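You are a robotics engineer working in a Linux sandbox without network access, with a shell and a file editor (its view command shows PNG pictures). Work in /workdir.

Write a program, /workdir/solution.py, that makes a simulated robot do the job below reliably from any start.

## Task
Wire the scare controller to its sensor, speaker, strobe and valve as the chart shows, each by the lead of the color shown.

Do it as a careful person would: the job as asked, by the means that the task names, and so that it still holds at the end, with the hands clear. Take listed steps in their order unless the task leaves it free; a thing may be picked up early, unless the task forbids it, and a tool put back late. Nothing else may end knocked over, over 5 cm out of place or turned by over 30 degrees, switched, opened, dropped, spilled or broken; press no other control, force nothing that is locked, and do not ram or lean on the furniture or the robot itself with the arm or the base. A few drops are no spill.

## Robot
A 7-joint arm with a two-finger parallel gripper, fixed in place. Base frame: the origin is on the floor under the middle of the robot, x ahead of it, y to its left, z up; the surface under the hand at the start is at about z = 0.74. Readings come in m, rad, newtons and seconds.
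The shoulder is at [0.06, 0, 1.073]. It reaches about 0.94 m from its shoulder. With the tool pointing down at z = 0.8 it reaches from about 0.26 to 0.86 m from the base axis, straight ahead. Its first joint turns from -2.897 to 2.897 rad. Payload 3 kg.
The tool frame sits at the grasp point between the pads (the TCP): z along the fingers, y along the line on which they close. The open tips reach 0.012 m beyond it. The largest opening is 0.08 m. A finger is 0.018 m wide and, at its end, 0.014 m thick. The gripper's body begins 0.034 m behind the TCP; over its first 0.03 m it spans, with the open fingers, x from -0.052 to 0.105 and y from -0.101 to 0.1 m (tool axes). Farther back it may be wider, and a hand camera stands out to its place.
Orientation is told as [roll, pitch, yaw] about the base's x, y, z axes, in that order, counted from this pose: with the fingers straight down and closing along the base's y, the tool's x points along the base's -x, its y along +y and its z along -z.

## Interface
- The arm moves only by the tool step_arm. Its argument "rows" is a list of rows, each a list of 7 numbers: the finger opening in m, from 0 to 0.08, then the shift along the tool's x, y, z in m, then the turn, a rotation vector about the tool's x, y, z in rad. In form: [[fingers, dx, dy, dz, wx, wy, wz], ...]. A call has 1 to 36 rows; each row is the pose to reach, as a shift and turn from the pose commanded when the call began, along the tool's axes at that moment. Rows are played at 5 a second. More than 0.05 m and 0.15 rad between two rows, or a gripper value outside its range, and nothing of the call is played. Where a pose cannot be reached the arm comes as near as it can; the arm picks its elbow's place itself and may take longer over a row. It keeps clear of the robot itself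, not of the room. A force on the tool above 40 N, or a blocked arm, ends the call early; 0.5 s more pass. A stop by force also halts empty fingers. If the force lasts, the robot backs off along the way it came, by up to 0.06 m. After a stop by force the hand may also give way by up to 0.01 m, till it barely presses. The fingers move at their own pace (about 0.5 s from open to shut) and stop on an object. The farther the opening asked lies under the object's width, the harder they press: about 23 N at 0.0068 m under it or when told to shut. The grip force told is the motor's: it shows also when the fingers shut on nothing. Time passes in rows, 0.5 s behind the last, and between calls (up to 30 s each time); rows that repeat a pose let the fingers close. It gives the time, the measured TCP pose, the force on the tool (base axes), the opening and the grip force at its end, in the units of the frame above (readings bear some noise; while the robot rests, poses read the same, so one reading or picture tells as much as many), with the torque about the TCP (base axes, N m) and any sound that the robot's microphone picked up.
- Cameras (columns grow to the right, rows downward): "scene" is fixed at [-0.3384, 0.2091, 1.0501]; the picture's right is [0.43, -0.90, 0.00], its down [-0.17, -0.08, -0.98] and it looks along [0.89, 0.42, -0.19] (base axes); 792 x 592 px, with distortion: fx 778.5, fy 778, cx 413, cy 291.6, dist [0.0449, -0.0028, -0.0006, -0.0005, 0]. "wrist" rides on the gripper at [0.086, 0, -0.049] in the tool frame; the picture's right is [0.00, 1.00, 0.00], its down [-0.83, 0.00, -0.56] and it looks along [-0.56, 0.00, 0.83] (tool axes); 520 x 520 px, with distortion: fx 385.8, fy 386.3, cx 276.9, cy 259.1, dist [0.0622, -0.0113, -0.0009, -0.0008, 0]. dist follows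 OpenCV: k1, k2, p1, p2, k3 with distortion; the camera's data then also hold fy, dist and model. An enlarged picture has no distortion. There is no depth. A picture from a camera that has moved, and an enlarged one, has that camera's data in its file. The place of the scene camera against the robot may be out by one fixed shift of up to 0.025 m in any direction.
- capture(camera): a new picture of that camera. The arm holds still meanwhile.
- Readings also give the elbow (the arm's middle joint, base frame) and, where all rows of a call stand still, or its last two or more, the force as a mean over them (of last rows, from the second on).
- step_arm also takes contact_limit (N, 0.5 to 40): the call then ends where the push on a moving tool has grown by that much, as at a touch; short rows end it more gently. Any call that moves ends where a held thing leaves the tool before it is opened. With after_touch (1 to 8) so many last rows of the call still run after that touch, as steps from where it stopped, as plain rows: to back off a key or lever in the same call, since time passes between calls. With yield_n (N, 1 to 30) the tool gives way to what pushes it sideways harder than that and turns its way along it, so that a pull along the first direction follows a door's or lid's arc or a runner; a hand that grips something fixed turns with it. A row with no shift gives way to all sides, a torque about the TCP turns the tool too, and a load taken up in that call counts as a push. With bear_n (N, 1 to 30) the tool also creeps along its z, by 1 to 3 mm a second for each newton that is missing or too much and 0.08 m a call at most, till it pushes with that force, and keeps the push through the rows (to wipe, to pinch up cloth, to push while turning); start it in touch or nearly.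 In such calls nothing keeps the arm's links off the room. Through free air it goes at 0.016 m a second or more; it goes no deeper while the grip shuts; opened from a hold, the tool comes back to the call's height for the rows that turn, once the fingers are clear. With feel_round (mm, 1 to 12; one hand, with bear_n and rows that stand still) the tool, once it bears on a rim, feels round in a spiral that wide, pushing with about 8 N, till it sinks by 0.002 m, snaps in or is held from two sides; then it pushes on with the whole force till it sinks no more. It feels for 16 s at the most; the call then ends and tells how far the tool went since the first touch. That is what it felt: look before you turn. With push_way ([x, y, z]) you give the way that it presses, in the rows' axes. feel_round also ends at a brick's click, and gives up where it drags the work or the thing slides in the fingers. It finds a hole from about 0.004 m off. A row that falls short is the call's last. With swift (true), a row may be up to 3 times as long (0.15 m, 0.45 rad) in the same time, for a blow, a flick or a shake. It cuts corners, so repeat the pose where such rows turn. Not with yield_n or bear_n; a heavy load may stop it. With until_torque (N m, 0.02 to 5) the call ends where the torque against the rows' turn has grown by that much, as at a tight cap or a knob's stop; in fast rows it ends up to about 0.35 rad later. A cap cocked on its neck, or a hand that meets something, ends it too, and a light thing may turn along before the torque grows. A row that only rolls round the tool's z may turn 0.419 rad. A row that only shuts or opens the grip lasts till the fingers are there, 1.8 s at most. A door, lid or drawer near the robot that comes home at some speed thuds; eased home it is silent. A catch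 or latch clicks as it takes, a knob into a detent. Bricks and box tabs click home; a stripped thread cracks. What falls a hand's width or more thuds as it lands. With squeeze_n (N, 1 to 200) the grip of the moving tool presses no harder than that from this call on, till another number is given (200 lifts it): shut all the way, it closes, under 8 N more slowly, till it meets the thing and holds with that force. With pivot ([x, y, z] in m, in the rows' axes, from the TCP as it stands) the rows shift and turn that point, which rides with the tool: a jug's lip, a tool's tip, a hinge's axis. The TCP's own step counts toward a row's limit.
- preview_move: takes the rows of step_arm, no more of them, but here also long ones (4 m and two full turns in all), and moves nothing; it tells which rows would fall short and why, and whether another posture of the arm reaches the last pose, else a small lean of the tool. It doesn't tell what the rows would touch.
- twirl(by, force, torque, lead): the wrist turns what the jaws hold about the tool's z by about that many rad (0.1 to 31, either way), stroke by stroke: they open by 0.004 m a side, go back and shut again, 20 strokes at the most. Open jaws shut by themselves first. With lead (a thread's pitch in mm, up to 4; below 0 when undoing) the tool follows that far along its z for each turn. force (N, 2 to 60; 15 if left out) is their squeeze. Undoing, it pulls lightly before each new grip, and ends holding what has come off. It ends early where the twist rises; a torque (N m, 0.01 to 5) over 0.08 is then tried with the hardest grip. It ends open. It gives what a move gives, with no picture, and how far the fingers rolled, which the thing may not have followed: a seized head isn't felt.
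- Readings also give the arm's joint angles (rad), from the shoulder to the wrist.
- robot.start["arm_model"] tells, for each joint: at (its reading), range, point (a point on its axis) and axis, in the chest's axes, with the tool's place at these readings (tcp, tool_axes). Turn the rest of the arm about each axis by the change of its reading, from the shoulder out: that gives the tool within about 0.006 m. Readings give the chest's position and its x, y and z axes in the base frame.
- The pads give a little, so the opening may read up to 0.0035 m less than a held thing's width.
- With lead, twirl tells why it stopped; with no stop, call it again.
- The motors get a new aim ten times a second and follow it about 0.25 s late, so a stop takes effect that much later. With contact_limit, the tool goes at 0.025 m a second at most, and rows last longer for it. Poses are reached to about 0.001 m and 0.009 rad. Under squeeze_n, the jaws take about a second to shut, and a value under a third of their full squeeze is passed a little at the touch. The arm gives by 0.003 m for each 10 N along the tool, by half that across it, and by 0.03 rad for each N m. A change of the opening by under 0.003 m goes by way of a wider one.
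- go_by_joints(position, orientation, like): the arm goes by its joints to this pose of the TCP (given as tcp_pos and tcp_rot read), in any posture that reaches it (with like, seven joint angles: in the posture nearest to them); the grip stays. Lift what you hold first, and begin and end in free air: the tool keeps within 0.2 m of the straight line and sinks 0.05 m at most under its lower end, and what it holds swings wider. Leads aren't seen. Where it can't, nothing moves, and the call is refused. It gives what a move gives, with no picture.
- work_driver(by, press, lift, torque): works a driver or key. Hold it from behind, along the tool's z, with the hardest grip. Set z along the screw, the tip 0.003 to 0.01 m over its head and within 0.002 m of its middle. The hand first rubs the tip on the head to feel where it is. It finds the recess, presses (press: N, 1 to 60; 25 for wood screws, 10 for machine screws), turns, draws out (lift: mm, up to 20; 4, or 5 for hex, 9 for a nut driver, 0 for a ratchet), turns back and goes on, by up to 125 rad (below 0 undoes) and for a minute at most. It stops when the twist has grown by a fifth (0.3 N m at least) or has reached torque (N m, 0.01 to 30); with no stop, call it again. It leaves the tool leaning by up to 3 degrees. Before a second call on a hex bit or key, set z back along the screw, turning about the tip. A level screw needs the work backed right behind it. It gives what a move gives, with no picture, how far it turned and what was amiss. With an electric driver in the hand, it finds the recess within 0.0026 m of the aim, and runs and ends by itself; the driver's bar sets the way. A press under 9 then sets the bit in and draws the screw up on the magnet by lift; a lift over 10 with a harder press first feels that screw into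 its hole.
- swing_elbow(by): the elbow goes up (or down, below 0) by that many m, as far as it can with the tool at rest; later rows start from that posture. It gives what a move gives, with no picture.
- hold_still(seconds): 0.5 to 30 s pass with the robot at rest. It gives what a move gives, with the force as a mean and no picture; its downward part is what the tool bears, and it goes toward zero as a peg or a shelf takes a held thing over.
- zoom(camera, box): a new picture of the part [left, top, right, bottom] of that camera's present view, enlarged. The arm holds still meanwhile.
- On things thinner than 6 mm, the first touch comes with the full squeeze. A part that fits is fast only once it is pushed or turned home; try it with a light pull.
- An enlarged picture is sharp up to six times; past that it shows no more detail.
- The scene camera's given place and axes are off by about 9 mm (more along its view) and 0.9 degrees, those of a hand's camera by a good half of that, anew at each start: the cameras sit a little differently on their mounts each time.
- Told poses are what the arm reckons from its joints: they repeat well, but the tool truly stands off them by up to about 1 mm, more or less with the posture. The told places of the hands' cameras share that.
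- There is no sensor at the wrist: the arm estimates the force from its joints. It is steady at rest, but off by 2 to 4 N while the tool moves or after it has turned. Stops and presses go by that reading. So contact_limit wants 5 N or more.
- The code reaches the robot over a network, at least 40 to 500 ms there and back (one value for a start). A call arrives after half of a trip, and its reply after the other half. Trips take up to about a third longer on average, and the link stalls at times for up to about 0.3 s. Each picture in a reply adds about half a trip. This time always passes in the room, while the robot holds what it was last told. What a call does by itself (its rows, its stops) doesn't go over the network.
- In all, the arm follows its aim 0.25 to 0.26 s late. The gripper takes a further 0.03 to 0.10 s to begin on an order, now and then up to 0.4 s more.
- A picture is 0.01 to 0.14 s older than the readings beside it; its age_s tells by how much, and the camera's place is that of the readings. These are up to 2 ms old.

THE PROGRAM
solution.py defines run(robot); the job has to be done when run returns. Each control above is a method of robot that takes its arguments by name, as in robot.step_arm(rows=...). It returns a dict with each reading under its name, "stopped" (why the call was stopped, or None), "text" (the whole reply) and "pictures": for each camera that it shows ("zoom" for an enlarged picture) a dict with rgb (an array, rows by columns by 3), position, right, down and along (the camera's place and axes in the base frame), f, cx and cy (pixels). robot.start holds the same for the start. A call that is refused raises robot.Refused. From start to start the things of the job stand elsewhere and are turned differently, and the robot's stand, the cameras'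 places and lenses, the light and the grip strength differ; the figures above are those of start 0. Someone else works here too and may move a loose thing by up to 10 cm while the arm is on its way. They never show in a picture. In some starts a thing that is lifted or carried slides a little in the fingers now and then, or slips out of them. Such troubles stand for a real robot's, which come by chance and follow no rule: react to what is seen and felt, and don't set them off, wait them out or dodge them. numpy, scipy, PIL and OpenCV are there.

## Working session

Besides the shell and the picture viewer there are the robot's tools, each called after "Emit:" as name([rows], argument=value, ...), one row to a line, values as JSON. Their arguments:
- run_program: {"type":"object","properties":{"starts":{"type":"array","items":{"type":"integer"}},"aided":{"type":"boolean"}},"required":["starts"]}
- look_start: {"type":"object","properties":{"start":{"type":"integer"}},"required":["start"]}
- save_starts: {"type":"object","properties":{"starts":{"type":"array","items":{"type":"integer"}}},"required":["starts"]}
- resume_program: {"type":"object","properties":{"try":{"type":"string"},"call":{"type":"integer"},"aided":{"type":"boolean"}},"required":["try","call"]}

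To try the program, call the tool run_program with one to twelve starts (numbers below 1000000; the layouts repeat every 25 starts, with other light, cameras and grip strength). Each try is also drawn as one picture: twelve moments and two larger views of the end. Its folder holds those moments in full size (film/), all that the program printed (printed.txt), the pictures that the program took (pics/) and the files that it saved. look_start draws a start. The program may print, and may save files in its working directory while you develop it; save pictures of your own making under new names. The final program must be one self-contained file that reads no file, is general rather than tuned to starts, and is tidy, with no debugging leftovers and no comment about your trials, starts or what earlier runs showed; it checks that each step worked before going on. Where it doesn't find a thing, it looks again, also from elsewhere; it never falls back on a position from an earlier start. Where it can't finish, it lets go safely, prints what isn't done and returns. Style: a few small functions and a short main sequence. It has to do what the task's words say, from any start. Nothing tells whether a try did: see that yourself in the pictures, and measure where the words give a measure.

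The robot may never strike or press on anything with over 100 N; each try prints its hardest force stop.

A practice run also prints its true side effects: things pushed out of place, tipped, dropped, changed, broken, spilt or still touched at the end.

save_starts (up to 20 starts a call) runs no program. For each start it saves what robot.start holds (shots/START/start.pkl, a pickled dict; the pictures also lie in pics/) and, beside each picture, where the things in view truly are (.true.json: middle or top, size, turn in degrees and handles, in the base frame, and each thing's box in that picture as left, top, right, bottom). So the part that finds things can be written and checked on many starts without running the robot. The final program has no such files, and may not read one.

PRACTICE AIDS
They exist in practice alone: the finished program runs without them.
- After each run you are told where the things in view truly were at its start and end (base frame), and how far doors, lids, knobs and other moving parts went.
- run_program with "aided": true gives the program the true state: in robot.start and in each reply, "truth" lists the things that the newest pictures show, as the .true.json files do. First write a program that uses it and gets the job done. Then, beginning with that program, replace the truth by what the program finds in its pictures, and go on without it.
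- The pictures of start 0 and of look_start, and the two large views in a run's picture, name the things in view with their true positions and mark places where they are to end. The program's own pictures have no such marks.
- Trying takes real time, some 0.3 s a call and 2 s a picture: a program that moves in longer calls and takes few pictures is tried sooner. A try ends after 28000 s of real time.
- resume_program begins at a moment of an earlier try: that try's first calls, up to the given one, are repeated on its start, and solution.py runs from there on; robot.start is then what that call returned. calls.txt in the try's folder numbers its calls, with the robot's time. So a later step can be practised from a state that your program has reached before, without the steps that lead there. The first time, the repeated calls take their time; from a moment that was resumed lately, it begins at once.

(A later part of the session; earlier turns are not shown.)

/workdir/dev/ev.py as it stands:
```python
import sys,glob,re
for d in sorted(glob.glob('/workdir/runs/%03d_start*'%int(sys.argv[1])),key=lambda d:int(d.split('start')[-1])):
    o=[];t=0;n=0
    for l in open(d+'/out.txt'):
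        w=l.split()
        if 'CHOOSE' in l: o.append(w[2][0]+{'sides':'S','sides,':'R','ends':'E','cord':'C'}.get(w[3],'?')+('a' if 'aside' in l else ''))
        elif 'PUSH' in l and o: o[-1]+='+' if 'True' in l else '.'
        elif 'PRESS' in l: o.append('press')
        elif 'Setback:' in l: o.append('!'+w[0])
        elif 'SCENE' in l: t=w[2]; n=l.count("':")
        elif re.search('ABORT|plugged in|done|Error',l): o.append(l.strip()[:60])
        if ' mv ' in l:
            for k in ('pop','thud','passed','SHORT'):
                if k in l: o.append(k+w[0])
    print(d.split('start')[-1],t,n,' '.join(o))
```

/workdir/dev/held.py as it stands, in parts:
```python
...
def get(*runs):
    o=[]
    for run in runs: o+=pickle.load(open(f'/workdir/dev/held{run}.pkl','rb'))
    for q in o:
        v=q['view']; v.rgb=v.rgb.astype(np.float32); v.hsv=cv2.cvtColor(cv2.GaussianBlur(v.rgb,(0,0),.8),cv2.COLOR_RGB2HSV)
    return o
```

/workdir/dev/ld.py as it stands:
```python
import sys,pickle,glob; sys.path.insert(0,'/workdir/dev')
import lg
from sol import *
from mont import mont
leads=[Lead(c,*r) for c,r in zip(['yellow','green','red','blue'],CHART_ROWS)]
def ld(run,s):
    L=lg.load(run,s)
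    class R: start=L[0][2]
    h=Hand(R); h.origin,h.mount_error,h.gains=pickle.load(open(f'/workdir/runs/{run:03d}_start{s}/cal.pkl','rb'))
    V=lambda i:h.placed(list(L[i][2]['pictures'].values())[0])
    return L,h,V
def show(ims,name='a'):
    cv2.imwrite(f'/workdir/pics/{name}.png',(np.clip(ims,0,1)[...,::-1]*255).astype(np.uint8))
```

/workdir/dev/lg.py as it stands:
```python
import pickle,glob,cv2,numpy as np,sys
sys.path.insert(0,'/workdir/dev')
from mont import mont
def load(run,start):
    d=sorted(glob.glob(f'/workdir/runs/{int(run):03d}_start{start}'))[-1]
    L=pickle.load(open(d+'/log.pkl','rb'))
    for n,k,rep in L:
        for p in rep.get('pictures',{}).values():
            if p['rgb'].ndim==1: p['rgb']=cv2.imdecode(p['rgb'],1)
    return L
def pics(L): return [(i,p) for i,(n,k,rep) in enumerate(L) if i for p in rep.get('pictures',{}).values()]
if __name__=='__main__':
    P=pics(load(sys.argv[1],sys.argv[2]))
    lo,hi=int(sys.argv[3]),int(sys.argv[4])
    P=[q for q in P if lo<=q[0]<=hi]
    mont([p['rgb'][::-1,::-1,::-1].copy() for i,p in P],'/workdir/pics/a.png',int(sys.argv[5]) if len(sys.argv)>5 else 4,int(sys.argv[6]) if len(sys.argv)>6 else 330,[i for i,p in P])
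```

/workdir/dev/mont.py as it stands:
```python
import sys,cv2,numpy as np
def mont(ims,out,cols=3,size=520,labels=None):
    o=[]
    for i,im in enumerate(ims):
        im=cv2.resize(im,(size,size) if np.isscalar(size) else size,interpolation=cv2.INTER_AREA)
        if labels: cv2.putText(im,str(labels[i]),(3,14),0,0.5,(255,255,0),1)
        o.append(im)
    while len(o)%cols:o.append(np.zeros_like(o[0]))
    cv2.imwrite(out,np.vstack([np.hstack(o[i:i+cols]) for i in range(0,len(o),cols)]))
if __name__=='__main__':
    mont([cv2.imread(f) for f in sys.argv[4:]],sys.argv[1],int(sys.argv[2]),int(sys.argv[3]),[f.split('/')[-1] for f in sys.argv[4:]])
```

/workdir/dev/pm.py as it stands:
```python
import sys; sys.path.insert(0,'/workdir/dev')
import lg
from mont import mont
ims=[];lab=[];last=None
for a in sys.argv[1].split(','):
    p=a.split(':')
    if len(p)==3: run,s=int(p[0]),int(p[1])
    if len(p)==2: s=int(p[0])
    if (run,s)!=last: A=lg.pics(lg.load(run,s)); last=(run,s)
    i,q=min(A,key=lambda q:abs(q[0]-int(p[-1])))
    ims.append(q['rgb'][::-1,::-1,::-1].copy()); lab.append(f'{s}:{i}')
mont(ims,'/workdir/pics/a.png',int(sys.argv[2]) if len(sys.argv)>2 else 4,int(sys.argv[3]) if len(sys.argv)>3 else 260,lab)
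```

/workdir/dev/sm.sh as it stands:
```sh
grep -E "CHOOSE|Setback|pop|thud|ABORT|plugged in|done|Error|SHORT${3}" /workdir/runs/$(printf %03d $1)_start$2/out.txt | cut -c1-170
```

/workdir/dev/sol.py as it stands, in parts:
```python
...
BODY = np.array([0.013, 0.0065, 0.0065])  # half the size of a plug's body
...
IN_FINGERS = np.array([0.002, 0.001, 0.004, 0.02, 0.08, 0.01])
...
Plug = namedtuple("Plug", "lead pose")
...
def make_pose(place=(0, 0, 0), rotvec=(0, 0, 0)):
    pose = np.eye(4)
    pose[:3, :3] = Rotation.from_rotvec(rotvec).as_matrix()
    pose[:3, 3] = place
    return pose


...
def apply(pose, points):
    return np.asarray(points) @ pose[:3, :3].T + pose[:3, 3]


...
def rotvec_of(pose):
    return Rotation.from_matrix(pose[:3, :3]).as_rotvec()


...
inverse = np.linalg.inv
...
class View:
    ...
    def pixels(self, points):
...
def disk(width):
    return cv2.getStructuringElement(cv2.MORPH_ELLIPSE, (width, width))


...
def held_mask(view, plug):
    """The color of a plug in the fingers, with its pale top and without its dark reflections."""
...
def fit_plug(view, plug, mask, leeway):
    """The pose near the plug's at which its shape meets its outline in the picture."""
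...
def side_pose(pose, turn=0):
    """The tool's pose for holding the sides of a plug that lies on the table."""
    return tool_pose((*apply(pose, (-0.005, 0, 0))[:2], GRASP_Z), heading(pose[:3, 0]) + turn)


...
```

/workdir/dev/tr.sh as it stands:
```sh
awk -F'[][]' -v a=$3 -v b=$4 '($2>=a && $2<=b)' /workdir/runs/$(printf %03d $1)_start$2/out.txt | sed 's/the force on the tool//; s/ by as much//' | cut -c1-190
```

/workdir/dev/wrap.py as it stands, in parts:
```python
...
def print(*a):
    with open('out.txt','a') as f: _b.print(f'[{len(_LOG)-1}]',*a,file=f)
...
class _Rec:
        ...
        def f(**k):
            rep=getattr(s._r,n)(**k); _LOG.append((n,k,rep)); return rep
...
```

Emit:
run_program(starts=[74,76,78,81,84,85,87,91,92,96,97,98])

```text
start 74: the program ran to its end; ended at 767 s after 346 calls; force stops 0; side effects: none; picture: runs/021_start74/film.png
truly, at the start (base frame, m): yellow lead middle [0.219, 0.457, 0.743]; yellow plug middle [0.036, 0.456, 0.746], turned -23.0 degrees; yellow plug middle [0.402, 0.457, 0.746], turned 8.0 degrees; green lead middle [0.241, 0.592, 0.745]; green plug middle [0.063, 0.632, 0.746], turned 0.0 degrees; green plug middle [0.419, 0.577, 0.746], turned -16.0 degrees; red lead middle [0.169, 0.55, 0.743]; red plug middle [-0.009, 0.518, 0.746], turned 12.0 degrees; red plug middle [0.347, 0.581, 0.746], turned 176.0 degrees; blue lead middle [0.314, 0.624, 0.743]; blue plug middle [0.141, 0.582, 0.746], turned -165.0 degrees; blue plug middle [0.494, 0.628, 0.746], turned 116.0 degrees; scrap tray middle [-0.105, 0.57, 0.752], turned 0.0 degrees
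truly, at the end (base frame, m): yellow lead middle [0.109, 0.541, 0.758]; yellow plug middle [0.02, 0.629, 0.776], turned 146.0 degrees; yellow plug middle [0.204, 0.629, 0.776], turned -172.0 degrees; green lead middle [0.333, 0.539, 0.76]; green plug middle [0.245, 0.629, 0.776], turned 161.0 degrees; green plug middle [0.415, 0.629, 0.776], turned -86.0 degrees; red lead middle [0.196, 0.539, 0.758]; red plug middle [0.115, 0.627, 0.776], turned 132.0 degrees; red plug middle [0.285, 0.627, 0.776], turned -30.0 degrees; blue lead middle [0.42, 0.542, 0.757]; blue plug middle [0.325, 0.627, 0.776], turned 134.0 degrees; blue plug middle [0.51, 0.627, 0.776], turned -73.0 degrees; wiring chart middle [0.236, 0.929, 0.873], turned -7.0 degrees

start 76: the program ran to its end; ended at 652 s after 326 calls; force stops 0; side effects: none; picture: runs/021_start76/film.png
truly, at the start (base frame, m): yellow lead middle [0.185, 0.418, 0.743]; yellow plug middle [0.002, 0.403, 0.746], turned -18.0 degrees; yellow plug middle [0.367, 0.432, 0.746], turned 12.0 degrees; green lead middle [0.447, 0.573, 0.743]; green plug middle [0.263, 0.574, 0.746], turned 8.0 degrees; green plug middle [0.629, 0.572, 0.746], turned 18.0 degrees; red lead middle [0.416, 0.42, 0.743]; red plug middle [0.239, 0.383, 0.746], turned 8.0 degrees; red plug middle [0.593, 0.455, 0.746], turned -8.0 degrees; blue lead middle [0.282, 0.497, 0.743]; blue plug middle [0.103, 0.524, 0.746], turned 8.0 degrees; blue plug middle [0.461, 0.469, 0.746], turned -5.0 degrees
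truly, at the end (base frame, m): yellow lead middle [0.159, 0.491, 0.76]; yellow plug middle [0.07, 0.579, 0.776], turned 162.0 degrees; yellow plug middle [0.255, 0.579, 0.776], turned 56.0 degrees; green lead middle [0.383, 0.49, 0.757]; green plug middle [0.295, 0.579, 0.776], turned 93.0 degrees; green plug middle [0.465, 0.579, 0.776], turned -63.0 degrees; red lead middle [0.246, 0.488, 0.761]; red plug middle [0.165, 0.577, 0.776], turned -79.0 degrees; red plug middle [0.335, 0.577, 0.776], turned -91.0 degrees; blue lead middle [0.47, 0.491, 0.76]; blue plug middle [0.375, 0.577, 0.776], turned 116.0 degrees; blue plug middle [0.56, 0.577, 0.776], turned -57.0 degrees; wiring chart middle [0.334, 0.863, 0.873], turned -1.0 degrees

start 78: the program ran to its end; ended at 710 s after 375 calls; force stops 1, the hardest at 40 N; side effects: none; picture: runs/021_start78/film.png
truly, at the start (base frame, m): yellow lead middle [0.414, 0.456, 0.743]; yellow plug middle [0.232, 0.432, 0.746], turned -15.0 degrees; yellow plug middle [0.595, 0.48, 0.746], turned 15.0 degrees; green lead middle [0.439, 0.568, 0.743]; green plug middle [0.257, 0.565, 0.747], turned 6.0 degrees; green plug middle [0.621, 0.565, 0.746], turned 13.0 degrees; red lead middle [0.38, 0.392, 0.743]; red plug middle [0.201, 0.374, 0.746], turned 3.0 degrees; red plug middle [0.56, 0.41, 0.746], turned -14.0 degrees; blue lead middle [0.312, 0.571, 0.744]; blue plug middle [0.132, 0.568, 0.746], turned 98.0 degrees; blue plug middle [0.492, 0.58, 0.747], turned 7.0 degrees; scrap tray middle [-0.005, 0.52, 0.752], turned 0.0 degrees
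truly, at the end (base frame, m): yellow lead middle [0.209, 0.491, 0.759]; yellow plug middle [0.12, 0.579, 0.776], turned 82.0 degrees; yellow plug middle [0.305, 0.579, 0.776], turned 145.0 degrees; green lead middle [0.433, 0.489, 0.758]; green plug middle [0.345, 0.579, 0.776], turned 35.0 degrees; green plug middle [0.515, 0.579, 0.776], turned -25.0 degrees; red lead middle [0.297, 0.488, 0.76]; red plug middle [0.215, 0.577, 0.776], turned 129.0 degrees; red plug middle [0.385, 0.577, 0.776], turned -84.0 degrees; blue lead middle [0.52, 0.491, 0.758]; blue plug middle [0.425, 0.577, 0.776], turned 82.0 degrees; blue plug middle [0.61, 0.577, 0.776], turned -57.0 degrees; wiring chart middle [0.483, 0.877, 0.873], turned -7.0 degrees

start 81: the program ran to its end; ended at 610 s after 332 calls; force stops 0; side effects: none; picture: runs/021_start81/film.png
truly, at the start (base frame, m): yellow lead middle [0.226, 0.599, 0.743]; yellow plug middle [0.043, 0.6, 0.746], turned -9.0 degrees; yellow plug middle [0.408, 0.617, 0.746], turned 40.0 degrees; green lead middle [0.409, 0.558, 0.743]; green plug middle [0.228, 0.529, 0.749], turned 97.0 degrees; green plug middle [0.591, 0.565, 0.746], turned -72.0 degrees; red lead middle [0.409, 0.438, 0.743]; red plug middle [0.23, 0.412, 0.746], turned 5.0 degrees; red plug middle [0.588, 0.463, 0.746], turned -11.0 degrees; blue lead middle [0.279, 0.529, 0.743]; blue plug middle [0.099, 0.544, 0.746], turned 13.0 degrees; blue plug middle [0.459, 0.515, 0.746], turned -8.0 degrees; scrap tray middle [-0.055, 0.57, 0.752], turned 0.0 degrees
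truly, at the end (base frame, m): yellow lead middle [0.159, 0.541, 0.759]; yellow plug middle [0.07, 0.629, 0.776], turned -145.0 degrees; yellow plug middle [0.255, 0.629, 0.776], turned 32.0 degrees; green lead middle [0.383, 0.539, 0.759]; green plug middle [0.295, 0.629, 0.776], turned 90.0 degrees; green plug middle [0.465, 0.629, 0.776], turned -72.0 degrees; red lead middle [0.247, 0.538, 0.76]; red plug middle [0.165, 0.627, 0.776], turned 161.0 degrees; red plug middle [0.335, 0.627, 0.776], turned -76.0 degrees; blue lead middle [0.471, 0.541, 0.758]; blue plug middle [0.375, 0.627, 0.776], turned 120.0 degrees; blue plug middle [0.56, 0.627, 0.776], turned -73.0 degrees; wiring chart middle [0.371, 0.93, 0.873], turned 7.0 degrees

start 84: the program ran to its end; ended at 722 s after 360 calls; force stops 0; side effects: none; picture: runs/021_start84/film.png
truly, at the start (base frame, m): yellow lead middle [0.262, 0.535, 0.743]; yellow plug middle [0.083, 0.517, 0.746], turned 5.0 degrees; yellow plug middle [0.44, 0.555, 0.746], turned 17.0 degrees; green lead middle [0.181, 0.635, 0.743]; green plug middle [-0.002, 0.629, 0.746], turned 11.0 degrees; green plug middle [0.364, 0.642, 0.746], turned 20.0 degrees; red lead middle [0.149, 0.528, 0.744]; red plug middle [-0.032, 0.525, 0.746], turned 89.0 degrees; red plug middle [0.33, 0.533, 0.751], turned -87.0 degrees; blue lead middle [0.276, 0.554, 0.744]; blue plug middle [0.101, 0.593, 0.746], turned -113.0 degrees; blue plug middle [0.452, 0.514, 0.746], turned -13.0 degrees; scrap tray middle [-0.155, 0.62, 0.752], turned 0.0 degrees
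truly, at the end (base frame, m): yellow lead middle [0.08, 0.605, 0.759]; yellow plug middle [-0.03, 0.679, 0.776], turned 164.0 degrees; yellow plug middle [0.155, 0.679, 0.776], turned -10.0 degrees; green lead middle [0.283, 0.589, 0.759]; green plug middle [0.195, 0.679, 0.776], turned 145.0 degrees; green plug middle [0.365, 0.679, 0.776], turned -57.0 degrees; red lead middle [0.167, 0.602, 0.756]; red plug middle [0.065, 0.677, 0.776], turned 64.0 degrees; red plug middle [0.235, 0.677, 0.776], turned -73.0 degrees; blue lead middle [0.342, 0.615, 0.758]; blue plug middle [0.275, 0.677, 0.776], turned 103.0 degrees; blue plug middle [0.46, 0.677, 0.776], turned -73.0 degrees; wiring chart middle [0.272, 0.93, 0.873], turned 1.0 degrees

start 85: the program ran to its end; ended at 743 s after 362 calls; force stops 1, the hardest at 40 N; side effects: none; picture: runs/021_start85/film.png
truly, at the start (base frame, m): yellow lead middle [0.144, 0.515, 0.743]; yellow plug middle [-0.038, 0.524, 0.746], turned -110.0 degrees; yellow plug middle [0.326, 0.497, 0.747], turned -7.0 degrees; green lead middle [0.261, 0.622, 0.744]; green plug middle [0.081, 0.655, 0.747], turned -18.0 degrees; green plug middle [0.443, 0.608, 0.746], turned 153.0 degrees; red lead middle [0.269, 0.506, 0.743]; red plug middle [0.089, 0.498, 0.746], turned 1.0 degrees; red plug middle [0.45, 0.514, 0.746], turned -25.0 degrees; blue lead middle [0.189, 0.64, 0.743]; blue plug middle [0.013, 0.598, 0.746], turned 174.0 degrees; blue plug middle [0.365, 0.679, 0.746], turned -136.0 degrees
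truly, at the end (base frame, m): yellow lead middle [0.109, 0.591, 0.759]; yellow plug middle [0.02, 0.679, 0.776], turned 147.0 degrees; yellow plug middle [0.205, 0.679, 0.776], turned -83.0 degrees; green lead middle [0.335, 0.59, 0.759]; green plug middle [0.245, 0.679, 0.776], turned 64.0 degrees; green plug middle [0.415, 0.679, 0.776], turned -54.0 degrees; red lead middle [0.197, 0.588, 0.76]; red plug middle [0.115, 0.677, 0.776], turned 170.0 degrees; red plug middle [0.285, 0.677, 0.776], turned 8.0 degrees; blue lead middle [0.42, 0.591, 0.758]; blue plug middle [0.325, 0.677, 0.776], turned 133.0 degrees; blue plug middle [0.51, 0.677, 0.776], turned -59.0 degrees; wiring chart middle [0.343, 0.916, 0.873], turned 2.0 degrees

start 87: the program ran to its end; ended at 711 s after 339 calls; force stops 0; side effects: none; picture: runs/021_start87/film.png
truly, at the start (base frame, m): yellow lead middle [0.141, 0.42, 0.743]; yellow plug middle [-0.042, 0.408, 0.746], turned -19.0 degrees; yellow plug middle [0.323, 0.432, 0.746], turned 11.0 degrees; green lead middle [0.31, 0.5, 0.743]; green plug middle [0.127, 0.516, 0.746], turned 5.0 degrees; green plug middle [0.492, 0.485, 0.746], turned 19.0 degrees; red lead middle [0.211, 0.386, 0.743]; red plug middle [0.03, 0.394, 0.746], turned -6.0 degrees; red plug middle [0.391, 0.377, 0.746], turned -22.0 degrees; blue lead middle [0.235, 0.473, 0.743]; blue plug middle [0.054, 0.467, 0.746], turned 22.0 degrees; blue plug middle [0.415, 0.479, 0.746], turned -2.0 degrees; scrap tray middle [-0.155, 0.52, 0.752], turned 0.0 degrees
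truly, at the end (base frame, m): yellow lead middle [0.059, 0.491, 0.759]; yellow plug middle [-0.03, 0.579, 0.776], turned 159.0 degrees; yellow plug middle [0.155, 0.579, 0.776], turned 47.0 degrees; green lead middle [0.282, 0.49, 0.757]; green plug middle [0.195, 0.579, 0.776], turned 152.0 degrees; green plug middle [0.365, 0.579, 0.776], turned -158.0 degrees; red lead middle [0.146, 0.488, 0.761]; red plug middle [0.065, 0.577, 0.776], turned 94.0 degrees; red plug middle [0.235, 0.577, 0.776], turned 116.0 degrees; blue lead middle [0.37, 0.491, 0.76]; blue plug middle [0.275, 0.577, 0.776], turned 87.0 degrees; blue plug middle [0.46, 0.577, 0.776], turned -84.0 degrees; wiring chart middle [0.175, 0.884, 0.873], turned 20.0 degrees

start 91: the program ran to its end; ended at 660 s after 367 calls; force stops 0; side effects: none; picture: runs/021_start91/film.png
truly, at the start (base frame, m): yellow lead middle [0.274, 0.395, 0.743]; yellow plug middle [0.091, 0.383, 0.746], turned -19.0 degrees; yellow plug middle [0.457, 0.407, 0.746], turned 12.0 degrees; green lead middle [0.233, 0.521, 0.743]; green plug middle [0.05, 0.511, 0.746], turned 13.0 degrees; green plug middle [0.415, 0.537, 0.746], turned 29.0 degrees; red lead middle [0.444, 0.489, 0.744]; red plug middle [0.271, 0.537, 0.747], turned -23.0 degrees; red plug middle [0.623, 0.464, 0.746], turned -58.0 degrees; blue lead middle [0.328, 0.504, 0.743]; blue plug middle [0.152, 0.461, 0.746], turned 35.0 degrees; blue plug middle [0.503, 0.548, 0.746], turned 15.0 degrees
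truly, at the end (base frame, m): yellow lead middle [0.16, 0.491, 0.761]; yellow plug middle [0.07, 0.579, 0.776], turned 107.0 degrees; yellow plug middle [0.255, 0.579, 0.776], turned -24.0 degrees; green lead middle [0.383, 0.49, 0.757]; green plug middle [0.295, 0.579, 0.776], turned 124.0 degrees; green plug middle [0.465, 0.579, 0.776], turned -113.0 degrees; red lead middle [0.248, 0.488, 0.759]; red plug middle [0.165, 0.577, 0.776], turned 121.0 degrees; red plug middle [0.335, 0.577, 0.776], turned -91.0 degrees; blue lead middle [0.469, 0.49, 0.76]; blue plug middle [0.375, 0.577, 0.776], turned 9.0 degrees; blue plug middle [0.56, 0.577, 0.776], turned -117.0 degrees; wiring chart middle [0.387, 0.848, 0.873], turned 20.0 degrees

start 92: the program ran to its end; ended at 684 s after 318 calls; force stops 0; side effects: none; picture: runs/021_start92/film.png
truly, at the start (base frame, m): yellow lead middle [0.184, 0.579, 0.743]; yellow plug middle [0.002, 0.562, 0.746], turned -18.0 degrees; yellow plug middle [0.366, 0.597, 0.746], turned 12.0 degrees; green lead middle [0.293, 0.621, 0.743]; green plug middle [0.11, 0.61, 0.746], turned 12.0 degrees; green plug middle [0.475, 0.631, 0.746], turned 21.0 degrees; red lead middle [0.27, 0.459, 0.743]; red plug middle [0.09, 0.452, 0.746], turned -1.0 degrees; red plug middle [0.451, 0.466, 0.746], turned -17.0 degrees; blue lead middle [0.218, 0.527, 0.743]; blue plug middle [0.037, 0.528, 0.746], turned 17.0 degrees; blue plug middle [0.399, 0.526, 0.746], turned 3.0 degrees
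truly, at the end (base frame, m): yellow lead middle [0.11, 0.541, 0.759]; yellow plug middle [0.02, 0.629, 0.776], turned 180.0 degrees; yellow plug middle [0.205, 0.629, 0.776], turned -161.0 degrees; green lead middle [0.331, 0.539, 0.757]; green plug middle [0.245, 0.629, 0.776], turned 108.0 degrees; green plug middle [0.415, 0.629, 0.776], turned -167.0 degrees; red lead middle [0.198, 0.538, 0.76]; red plug middle [0.115, 0.627, 0.776], turned 155.0 degrees; red plug middle [0.285, 0.627, 0.776], turned -95.0 degrees; blue lead middle [0.42, 0.54, 0.76]; blue plug middle [0.325, 0.627, 0.776], turned 120.0 degrees; blue plug middle [0.51, 0.627, 0.776], turned -140.0 degrees; wiring chart middle [0.248, 0.93, 0.873], turned -21.0 degrees

start 96: the program ran to its end; ended at 758 s after 391 calls; force stops 0; side effects: none; picture: runs/021_start96/film.png
truly, at the start (base frame, m): yellow lead middle [0.184, 0.509, 0.743]; yellow plug middle [0.004, 0.529, 0.746], turned 1.0 degrees; yellow plug middle [0.364, 0.489, 0.746], turned -8.0 degrees; green lead middle [0.222, 0.624, 0.743]; green plug middle [0.039, 0.619, 0.746], turned 10.0 degrees; green plug middle [0.405, 0.629, 0.746], turned 20.0 degrees; red lead middle [0.356, 0.545, 0.743]; red plug middle [0.175, 0.547, 0.746], turned -4.0 degrees; red plug middle [0.537, 0.543, 0.746], turned -20.0 degrees; blue lead middle [0.272, 0.495, 0.744]; blue plug middle [0.097, 0.532, 0.746], turned 21.0 degrees; blue plug middle [0.447, 0.461, 0.746], turned -71.0 degrees; scrap tray middle [-0.105, 0.57, 0.752], turned 0.0 degrees
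truly, at the end (base frame, m): yellow lead middle [0.111, 0.541, 0.758]; yellow plug middle [0.02, 0.629, 0.776], turned 76.0 degrees; yellow plug middle [0.205, 0.629, 0.776], turned 24.0 degrees; green lead middle [0.332, 0.539, 0.757]; green plug middle [0.245, 0.629, 0.776], turned 111.0 degrees; green plug middle [0.415, 0.629, 0.776], turned -77.0 degrees; red lead middle [0.197, 0.538, 0.76]; red plug middle [0.115, 0.627, 0.776], turned 135.0 degrees; red plug middle [0.285, 0.627, 0.776], turned -45.0 degrees; blue lead middle [0.42, 0.54, 0.76]; blue plug middle [0.325, 0.627, 0.776], turned 94.0 degrees; blue plug middle [0.51, 0.627, 0.776], turned -114.0 degrees; wiring chart middle [0.356, 0.87, 0.873], turned 8.0 degrees

start 97: the program ran to its end; ended at 688 s after 326 calls; force stops 0; side effects: none; picture: runs/021_start97/film.png
truly, at the start (base frame, m): yellow lead middle [0.306, 0.607, 0.744]; yellow plug middle [0.124, 0.597, 0.746], turned 20.0 degrees; yellow plug middle [0.488, 0.617, 0.746], turned 90.0 degrees; green lead middle [0.172, 0.626, 0.744]; green plug middle [-0.01, 0.613, 0.746], turned -2.0 degrees; green plug middle [0.354, 0.646, 0.747], turned 8.0 degrees; red lead middle [0.245, 0.49, 0.743]; red plug middle [0.064, 0.484, 0.746], turned -1.0 degrees; red plug middle [0.426, 0.497, 0.746], turned -17.0 degrees; blue lead middle [0.302, 0.616, 0.743]; blue plug middle [0.129, 0.659, 0.746], turned -17.0 degrees; blue plug middle [0.475, 0.564, 0.746], turned -22.0 degrees
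truly, at the end (base frame, m): yellow lead middle [0.058, 0.592, 0.757]; yellow plug middle [-0.03, 0.679, 0.776], turned 60.0 degrees; yellow plug middle [0.155, 0.679, 0.776], turned -98.0 degrees; green lead middle [0.283, 0.589, 0.759]; green plug middle [0.195, 0.679, 0.776], turned 164.0 degrees; green plug middle [0.365, 0.679, 0.776], turned -42.0 degrees; red lead middle [0.147, 0.588, 0.761]; red plug middle [0.065, 0.677, 0.776], turned 83.0 degrees; red plug middle [0.235, 0.677, 0.776], turned -44.0 degrees; blue lead middle [0.37, 0.591, 0.759]; blue plug middle [0.275, 0.677, 0.776], turned -99.0 degrees; blue plug middle [0.46, 0.677, 0.776], turned -58.0 degrees; wiring chart middle [0.228, 0.965, 0.873], turned -2.0 degrees

start 98: the program ran to its end; ended at 666 s after 340 calls; force stops 0; side effects: none; picture: runs/021_start98/film.png
truly, at the start (base frame, m): yellow lead middle [0.448, 0.522, 0.743]; yellow plug middle [0.275, 0.58, 0.746], turned -67.0 degrees; yellow plug middle [0.622, 0.464, 0.746], turned -16.0 degrees; green lead middle [0.487, 0.543, 0.744]; green plug middle [0.305, 0.521, 0.747], turned 8.0 degrees; green plug middle [0.667, 0.576, 0.746], turned 90.0 degrees; red lead middle [0.293, 0.478, 0.744]; red plug middle [0.118, 0.435, 0.746], turned -172.0 degrees; red plug middle [0.467, 0.529, 0.747], turned 16.0 degrees; blue lead middle [0.297, 0.485, 0.743]; blue plug middle [0.123, 0.509, 0.746], turned -25.0 degrees; blue plug middle [0.472, 0.452, 0.746], turned -28.0 degrees; scrap tray middle [-0.005, 0.52, 0.752], turned 0.0 degrees; knurled bezel middle [-0.12, 0.445, 0.753], turned 90.0 degrees
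truly, at the end (base frame, m): yellow lead middle [0.209, 0.491, 0.759]; green lead middle [0.433, 0.49, 0.757]; green plug middle [0.515, 0.579, 0.776], turned -41.0 degrees; red lead middle [0.297, 0.488, 0.76]; red plug middle [0.215, 0.577, 0.776], turned 134.0 degrees; red plug middle [0.385, 0.577, 0.776], turned -71.0 degrees; blue lead middle [0.52, 0.491, 0.76]; blue plug middle [0.425, 0.577, 0.776], turned 93.0 degrees; blue plug middle [0.61, 0.577, 0.776], turned -96.0 degrees; wiring chart middle [0.451, 0.889, 0.873], turned -10.0 degrees
```

```bash
cd /workdir/dev; python3 ev.py 21; grep -h GAPS ../runs/021_*/out.txt | sed "s/'[A-Z 12]*': //g"
```

```text
74 t=744 8 gEa gEa rSa rEa bE bE ![122] bE ![135] bS+ bC bS+ yS+ yS+ rS+ rS+ gS+ gS+ [346] All four leads are plugged in.
76 t=634 8 ySa bSa bSa rSa gE gE gS+ gS+ yS+ yS+ rS+ rS+ bS+ bS+ [326] All four leads are plugged in.
78 t=695 8 ySa ySa gEa gEa bE passed[107] ![107] bS+ bS ![144] bS ![160] bR bS+ gE gS+ gS+ yS+ yS+ rS+ rS+ [375] All four leads are plugged in.
81 t=596 8 gSa gEa ![49] gEa bSa bSa yE yE yS+ yS+ bS+ bS+ gS+ gS+ rS+ rS+ [332] All four leads are plugged in.
84 t=703 8 gEa gEa ![52] gEa rSa bSa yS+ yS+ rS+ rS+ bS+ bS ![229] bE bS+ gS+ gS+ press. [360] All four leads are plugged in.
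85 t=725 8 gEa gEa bE bE passed[86] ![86] bE ![98] bE bS+ bS+ gS....... ![210] gS+ gS+ yS+ yS+ rS+ rS+ [362] All four leads are plugged in.
87 t=692 8 ySa bSa bSa gE gS+ gS+ yS+ yS+ rS+ rS ![218] rS ![234] rR rS+ bS+ bS+ [339] All four leads are plugged in.
91 t=646 8 rSa rEa bSa bSa gE gE gS+ gS+ bS+ bS+ rS+ rE rS+ yS+ yS+ press. [367] All four leads are plugged in.
92 t=663 8 bSa bSa yEa ySa gE gE ![126] gS+ gS+ yS+ yS+ rS+ rS+ bS+ bS+ [318] All four leads are plugged in.
96 t=740 8 bSa ySa ySa rEa rSa gE gE gS+ gS+ yS+ yS+ bS+ bS+ rS+ rS+ [391] All four leads are plugged in.
97 t=668 8 yEa yEa gEa gSa bE bS+ bS+ gS+ gS+ yS+ yS ![238] yS+ rS+ rS+ [326] All four leads are plugged in.
98 t=650 8 rSa rEa bSa bSa gEa gEa yE yS+ yS+ gS+ gS+ bS+ bS+ rS+ rS+ [340] All four leads are plugged in.
[346] GAPS {-0.3, -0.1, 0.0, 0.3, -0.1, 0.5, 0.3, 0.5}
[326] GAPS {-0.1, 0.2, -0.1, 0.1, 0.3, 0.3, 0.3, 0.5}
[375] GAPS {-0.6, 0.0, -0.1, 0.2, 0.3, 0.5, 0.2, 0.3}
[332] GAPS {0.0, 0.5, -0.2, 0.1, 0.0, 0.2, 0.3, 0.3}
[333] GAPS {1.8, 0.0, 0.0, -0.1, -0.2, 0.2, 0.2, 0.0}
[360] GAPS {-0.2, -0.1, -0.3, 0.0, -0.3, 0.2, 0.0, -0.2}
[362] GAPS {-0.2, -0.3, 0.2, 0.2, 0.1, 0.2, 0.3, 0.3}
[339] GAPS {-0.2, -0.2, -0.2, -0.3, -0.3, -0.1, -0.1, -0.3}
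[339] GAPS {0.1, -0.1, 0.2, 0.4, 0.4, 0.5, 0.2, 2.3}
[367] GAPS {0.2, 0.1, 0.0, 0.4, 0.3, 0.2, 0.5, 0.6}
[318] GAPS {-0.1, 0.1, 0.1, 0.2, 0.1, 0.0, -0.1, 0.3}
[391] GAPS {0.3, 0.0, -0.3, 0.0, 0.4, 0.7, 0.2, 0.4}
[326] GAPS {-0.4, -0.4, 0.1, 0.0, 0.0, -0.1, 0.2, 0.4}
[340] GAPS {-0.4, 0.0, -0.2, 0.0, 0.0, 0.2, -0.3, 0.6}
```

```bash
cd /workdir/dev; sh tr.sh 21 78 101 108 | cut -c1-150; sh tr.sh 21 85 80 99 | cut -c1-150; sh sm.sh 21 85 '|fit|PUSH' | awk -F'[][]' '$2>=165 && $2<=230' | cut -c1-120;  python3 pm.py 21:78:103,85:82,85:94,85:179,81:45,84:48,74:118,92:122 4 300
```

```text
[101]    mv [-226.7  -40.   109.8] yaw 68  F [0.0, 2.8, 1.9] w 0.0399  
[102]   fit blue [-220.8  -35.8    5.2] hd 130 d [-2.1 -1.2 -1.3] [-16.5   0.8  -0.2]
[103]    mv [-222.9  -44.4   48.3] yaw 68  F [0.3, 2.8, 1.9] w 0.0399  
[104]    mv [-222.6  -40.6   38.8] yaw 68  F [-0.4, -0.2, 0.2] w 0.0399  
[105]    mv [-222.7  -39.9   23. ] yaw 68  F [-0.9, -0.4, -1.1] w 0.0399  
[106]    mv [-222.5  -40.1   24.3] yaw 68  F [-0.9, -2.2, 1.8] w 0.0191  
[107]    mv [-222.7  -41.4   25.6] yaw 68 row 3:  passed its limit at  F [-0.7, -1.1, 2.6] w 0.0  
[107] Setback: the blue plug isn't held by its ends
[108]    mv [-222.7  -41.3   25.5] yaw 68  F [-0.8, 0.4, -1.3] w 0.0101  
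[80]    mv [ 71.4 -26.7 108.9] yaw 92  F [-0.7, -1.1, -0.6] w 0.0396  
[81]   fit blue [ 71.4 -18.8   4.7] hd 25 d [ 0.9  0.9 -1.8] [15.9  1.1 -5.5]
[82]    mv [ 71.1 -27.   48.4] yaw 87  F [1.1, -0.7, 0.2] w 0.0396  
[83]    mv [ 71.1 -24.3  38.6] yaw 87  F [-1.7, 0.3, 0.3] w 0.0396  
[84]    mv [ 71.  -23.8  22.5] yaw 87  F [-0.8, 0.7, -0.7] w 0.0396  
[85]    mv [ 71.3 -23.8  23.9] yaw 87  F [0.4, -1.0, 2.8] w 0.0192  
[86]    mv [ 71.4 -23.8  27.1] yaw 86 row 3:  passed its limit at  F [0.2, 0.0, 1.3] w 0.0  
[86] Setback: the blue plug isn't held by its ends
[87]    mv [ 71.4 -24.   26.6] yaw 86  F [0.3, -0.7, 1.0] w 0.01  
[88]    mv [ 71.6 -23.6  38.5] yaw 86  F [-0.1, 0.8, -1.6] w 0.01  
[89]    mv [ 71.5 -23.9 109.7] yaw 86  F [0.9, 0.6, -1.3] w 0.01  
[90]    mv [  -9.5 -251.1  478.7] yaw 90  F [1.1, 1.4, -2.2] w 0.0799  
[92] SCENE t=178 y(-304,-166,180) y(59,-193,-10) g(-232,-214,-170) g(128,-189,-10) r(185,-176,0) r(-178,-191,180) b(83,-14,40) b(-257,-126,-170) {}
[92] CHOOSE blue ends [ 82. -22.  16.] yaw 82 cost -0.88 room [2, 1, 3, 2]
[93]    mv [ 81.3 -22.7 108.8] yaw 82  F [1.2, -0.3, -1.7] w 0.04  
[94]   fit blue [ 83.  -14.1   5.2] hd 34 d [-0.1 -0.1 -1.3] [14.9  0.2 -6.1]
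[95]    mv [ 84.4 -25.   49.2] yaw 96  F [1.4, 1.2, -0.9] w 0.04  
[96]    mv [ 83.3 -22.6  37.6] yaw 96  F [-0.9, -0.4, 1.7] w 0.04  
[97]    mv [ 84.1 -22.2  23.2] yaw 96  F [-0.3, -0.4, -0.9] w 0.04  
[98]    mv [ 84.2 -21.4  25.9] yaw 96  F [-0.8, -2.0, 5.1] w 0.0  
[98] Setback: the blue plug isn't held by its ends
[99]    mv [ 84.6 -21.9  26.1] yaw 96  F [0.3, -1.6, -1.5] w 0.01  
[165] CHOOSE green sides [ 123. -188.   16.] yaw -10 cost -1.03 SPEAKER [2, 1, 3, 1]
[167]   fit green [ 129.9 -188.7    5.3] hd -9 d [ 1.8  0.6 -1.2] [-0.  -0.   1.1]
[179]   fit green [148.9 -42.3  33.3] hd 90 d [ 3.2  0.7 -1.6] [-0.8  7.4  0.5]
[183] PUSH False [  0.3 -10.1  -0.8]
[185]   fit green [149.7 -34.3  35.4] hd 90 d [ 0.4  0.2 -0.5] [-0.1  0.4  0.1]
[187] PUSH False [ 0.4 -9.6 -1.8]
[189]   fit green [149.7 -34.8  37.5] hd 91 d [-0.5 -0.2  0.2] [0.  0.6 0.4]
[193] PUSH False [-0.1 -9.6 -0.5]
[195]   fit green [148.7 -34.2  33.7] hd 91 d [ 0.2  0.6 -0.1] [-0.6 -1.9  0.5]
[197] PUSH False [ 0.1 -9.7 -0.1]
[199]   fit green [151.9 -34.6  36.7] hd 90 d [ 0.5 -0.2 -0. ] [-0.1 -0.1  0.4]
[201] PUSH False [ 0.4 -9.2 -1.7]
[203]   fit green [147.8 -33.3  36.7] hd 90 d [ 0.6 -0.5  0.9] [ 0.1 -6.6 -0.2]
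[205] PUSH False [ 1.1 -9.2 -0.3]
[207]   fit green [150.6 -33.8  40.1] hd 90 d [0.5 0.2 0.2] [ 0.4 -0.2 -0.6]
[209] PUSH False [ 0.9 -8.5 -0.1]
[210] Setback: the green plug doesn't go into SPEAKER
[220] CHOOSE green sides [ 171. -122.   16.] yaw 80 cost -0.90 SPEAKER [2, 1, 3, 2]
[222]   fit green [ 172.9 -116.9    5.5] hd 77 d [ 0.3 -0.9 -1. ] [ 0.5  2.1 -3.3]
```

View /workdir/pics/a.png

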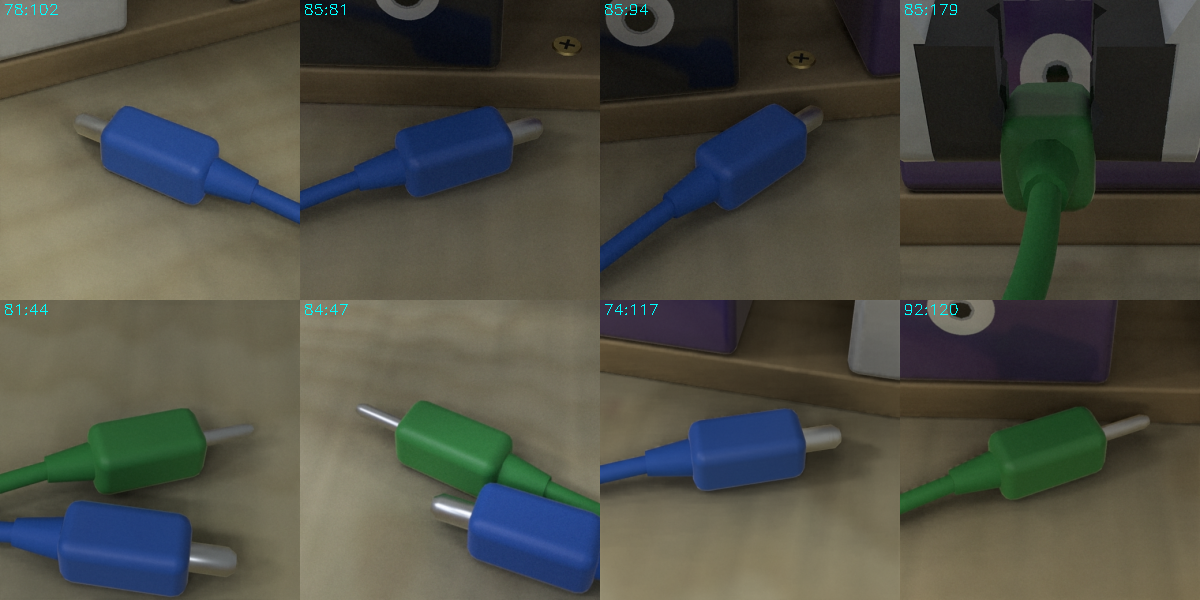

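```bash
cd /workdir/dev && cat > ends.py <<'E'
import re,glob,sys,numpy as np,collections
rows=[]
for run in sys.argv[1:]:
  for d in sorted(glob.glob('/workdir/runs/%03d_start*'%int(run))):
    cur=None
    for l in open(d+'/out.txt'):
        if 'CHOOSE' in l:
            cur=None
            if ' ends ' in l: cur=dict(id=d.split('/')[-1].replace('_start',':')+l.split()[0],col=l.split()[2],hd=None,mv=[],fail=''); rows.append(cur)
        elif cur is None: continue
        elif 'SCENE' in l: cur=None
        elif ' fit ' in l: cur['hd']=float(re.search(r'hd (\S+)',l)[1])
        elif 'Setback' in l: cur['fail']=l.split(':')[1].strip()[-22:]; cur=None
        elif ' mv ' in l and cur['hd'] is not None:
            p=np.array(re.findall(r'\[([^\]]*)\]',l)[1].split(),float); cur['mv'].append((p[2],float(re.search(r'yaw (\S+)',l)[1]),float(re.search(r' w (\S+)',l)[1])*1000))
by=collections.defaultdict(list)
for r in rows:
    k=[i for i,m in enumerate(r['mv']) if m[2]<38]
    if not k: continue
    k=k[0]; t=abs((r['mv'][k][1]-r['hd'])%180-90); t=min((0,8,16,28,36,48),key=lambda a:abs(a-t))
    by[t].append((r,k))
for t in sorted(by):
    print('turn',t,len(by[t]),'fails',sum(bool(r['fail']) for r,k in by[t]))
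    for r,k in by[t]:
        w=[round(m[2],1) for m in r['mv'][k:k+4]]
        if r['fail'] or t>20 or min(w)<22: print('   ',r['id'],r['col'],'z',r['mv'][k-1][0],r['mv'][k][0],w,r['fail'])
E
python3 ends.py 19 20 21; python3 held.py 18 19 20 21
```

```text
turn 0 77 fails 0
turn 8 11 fails 0
turn 16 12 fails 3
    019:56[41] green z 23.3 25.3 [0.0] isn't held by its ends
    021:74[115] blue z 22.4 24.6 [15.3, 0.0] isn't held by its ends
    021:81[42] green z 23.0 23.7 [13.2, 0.0] isn't held by its ends
turn 28 11 fails 9
    019:61[97] green z 21.6 21.9 [27.8, 27.1, 27.1, 26.8] 
    020:59[42] green z 23.0 23.7 [21.8, 0.0] isn't held by its ends
    020:60[79] blue z 23.2 23.3 [28.0, 0.0] isn't held by its ends
    020:67[119] green z 22.9 22.4 [27.5, 26.1, 0.0] stopped in row 4
    021:74[129] blue z 22.5 25.6 [0.0] isn't held by its ends
    021:78[100] blue z 23.0 24.3 [19.1, 0.0] isn't held by its ends
    021:84[45] green z 23.0 24.9 [17.2, 0.0] isn't held by its ends
    021:85[79] blue z 22.5 23.9 [19.2, 0.0] isn't held by its ends
    021:85[92] blue z 23.2 25.9 [0.0] isn't held by its ends
    021:85[104] blue z 22.1 22.3 [28.1, 27.0, 27.0, 27.0] 
    021:92[118] green z 22.5 23.0 [27.2, 14.6, 11.8] rm doesn't reach there
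turn 48 2 fails 0
    020:53[392] green z 16.2 15.8 [12.8, 12.5, 12.5, 12.5] 
    020:67[134] green z 16.1 16.1 [26.4, 12.2, 12.2, 12.2] 
100
97
121
104
```

```bash
cd /workdir/dev && python3 ends.py 13 17 18 | grep turn; cat > g1.py <<'E'
from held import *
o=[q for q in get(18,19,20,21) if q['color']=='green']
seen=set(); first=[]
for q in o:
    k=(q['run'],q['s'],q['jack'])
    if k not in seen: seen.add(k); first.append(q)
nom=inverse(side_pose(np.eye(4)))@make_pose((0,0,BODY[2]))
res=[]
for q in first:
    plug=Plug(leads[1],q['pose']@nom); v=q['view']; m=held_mask(v,plug)
    try: f=fit_plug(v,plug,m,IN_FINGERS)
    except Setback: continue
    d=inverse(plug.pose)@f.pose; res.append((np.degrees(rotvec_of(d))[1],q,m,d))
res.sort(key=lambda r:-r[0]); ims=[];lab=[]
for p,q,m,d in res[:6]:
    v=q['view']; im=(np.clip(v.rgb*1.5,0,1)*255).astype(np.uint8)
    im[cv2.morphologyEx(m.astype(np.uint8),cv2.MORPH_GRADIENT,disk(3))>0]=(255,0,0)
    ims.append(im[::-1,::-1,::-1].copy()); lab.append('%d:%d:%d %.1f'%(q['run'],q['s'],q['i'],p))
    if q['s'] in (85,26):
        c=int(v.pixels(apply(q['pose'],nom[:3,3]))[0])
        print(q['s'],[(r,*np.round(v.hsv[r,c-5:c+5].mean(0)*[1,100,100]).astype(int).tolist()) for r in range(int(len(im)*.55),int(len(im)*.8),10)])
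mont(ims,'/workdir/pics/a.png',3,330,lab)
print(np.round([r[0] for r in res],1))
E
python3 g1.py
```

```text
turn 0 78 fails 0
turn 8 13 fails 0
turn 16 12 fails 0
turn 28 6 fails 1
26 [(286, 128, 56, 18), (296, 127, 51, 20), (306, 128, 52, 22), (316, 127, 53, 22), (326, 126, 42, 21), (336, 134, 19, 22), (346, 133, 18, 22), (356, 136, 19, 22), (366, 135, 25, 24), (376, 134, 27, 26), (386, 122, 65, 4), (396, 124, 32, 6), (406, 203, 3, 31)]
85 [(286, 130, 50, 23), (296, 129, 51, 23), (306, 129, 52, 22), (316, 127, 44, 21), (326, 114, 18, 23), (336, 115, 17, 22), (346, 124, 17, 22), (356, 125, 23, 24), (366, 130, 27, 26), (376, 124, 22, 25), (386, 62, 42, 7), (396, 111, 30, 6), (406, 215, 6, 19)]
[11.9  9.8  9.3  8.   7.7  7.1  5.8  5.4  2.9  2.1  1.8  1.8  1.7  1.6
  1.6  1.5  1.5  1.5  1.5  1.4  1.4  1.4  1.3  1.3  1.2  1.2  1.2  1.2
  1.2  1.2  1.1  1.1  1.1  1.   1.   1.   1.   1.   1.   1.   1.   1.
  0.9  0.9  0.9  0.9  0.9  0.9  0.9  0.9  0.8  0.8  0.8  0.8  0.8  0.8
  0.8  0.8  0.8  0.7  0.7  0.7  0.7  0.7  0.7  0.7  0.6  0.6  0.6  0.6
  0.6  0.5  0.4  0.4  0.4  0.4  0.4  0.4  0.4  0.3  0.3  0.3  0.3  0.2
  0.2  0.2  0.1  0.1 -0.  -0.1 -0.1 -0.6 -1.2 -1.3 -3.8 -7.9]
```

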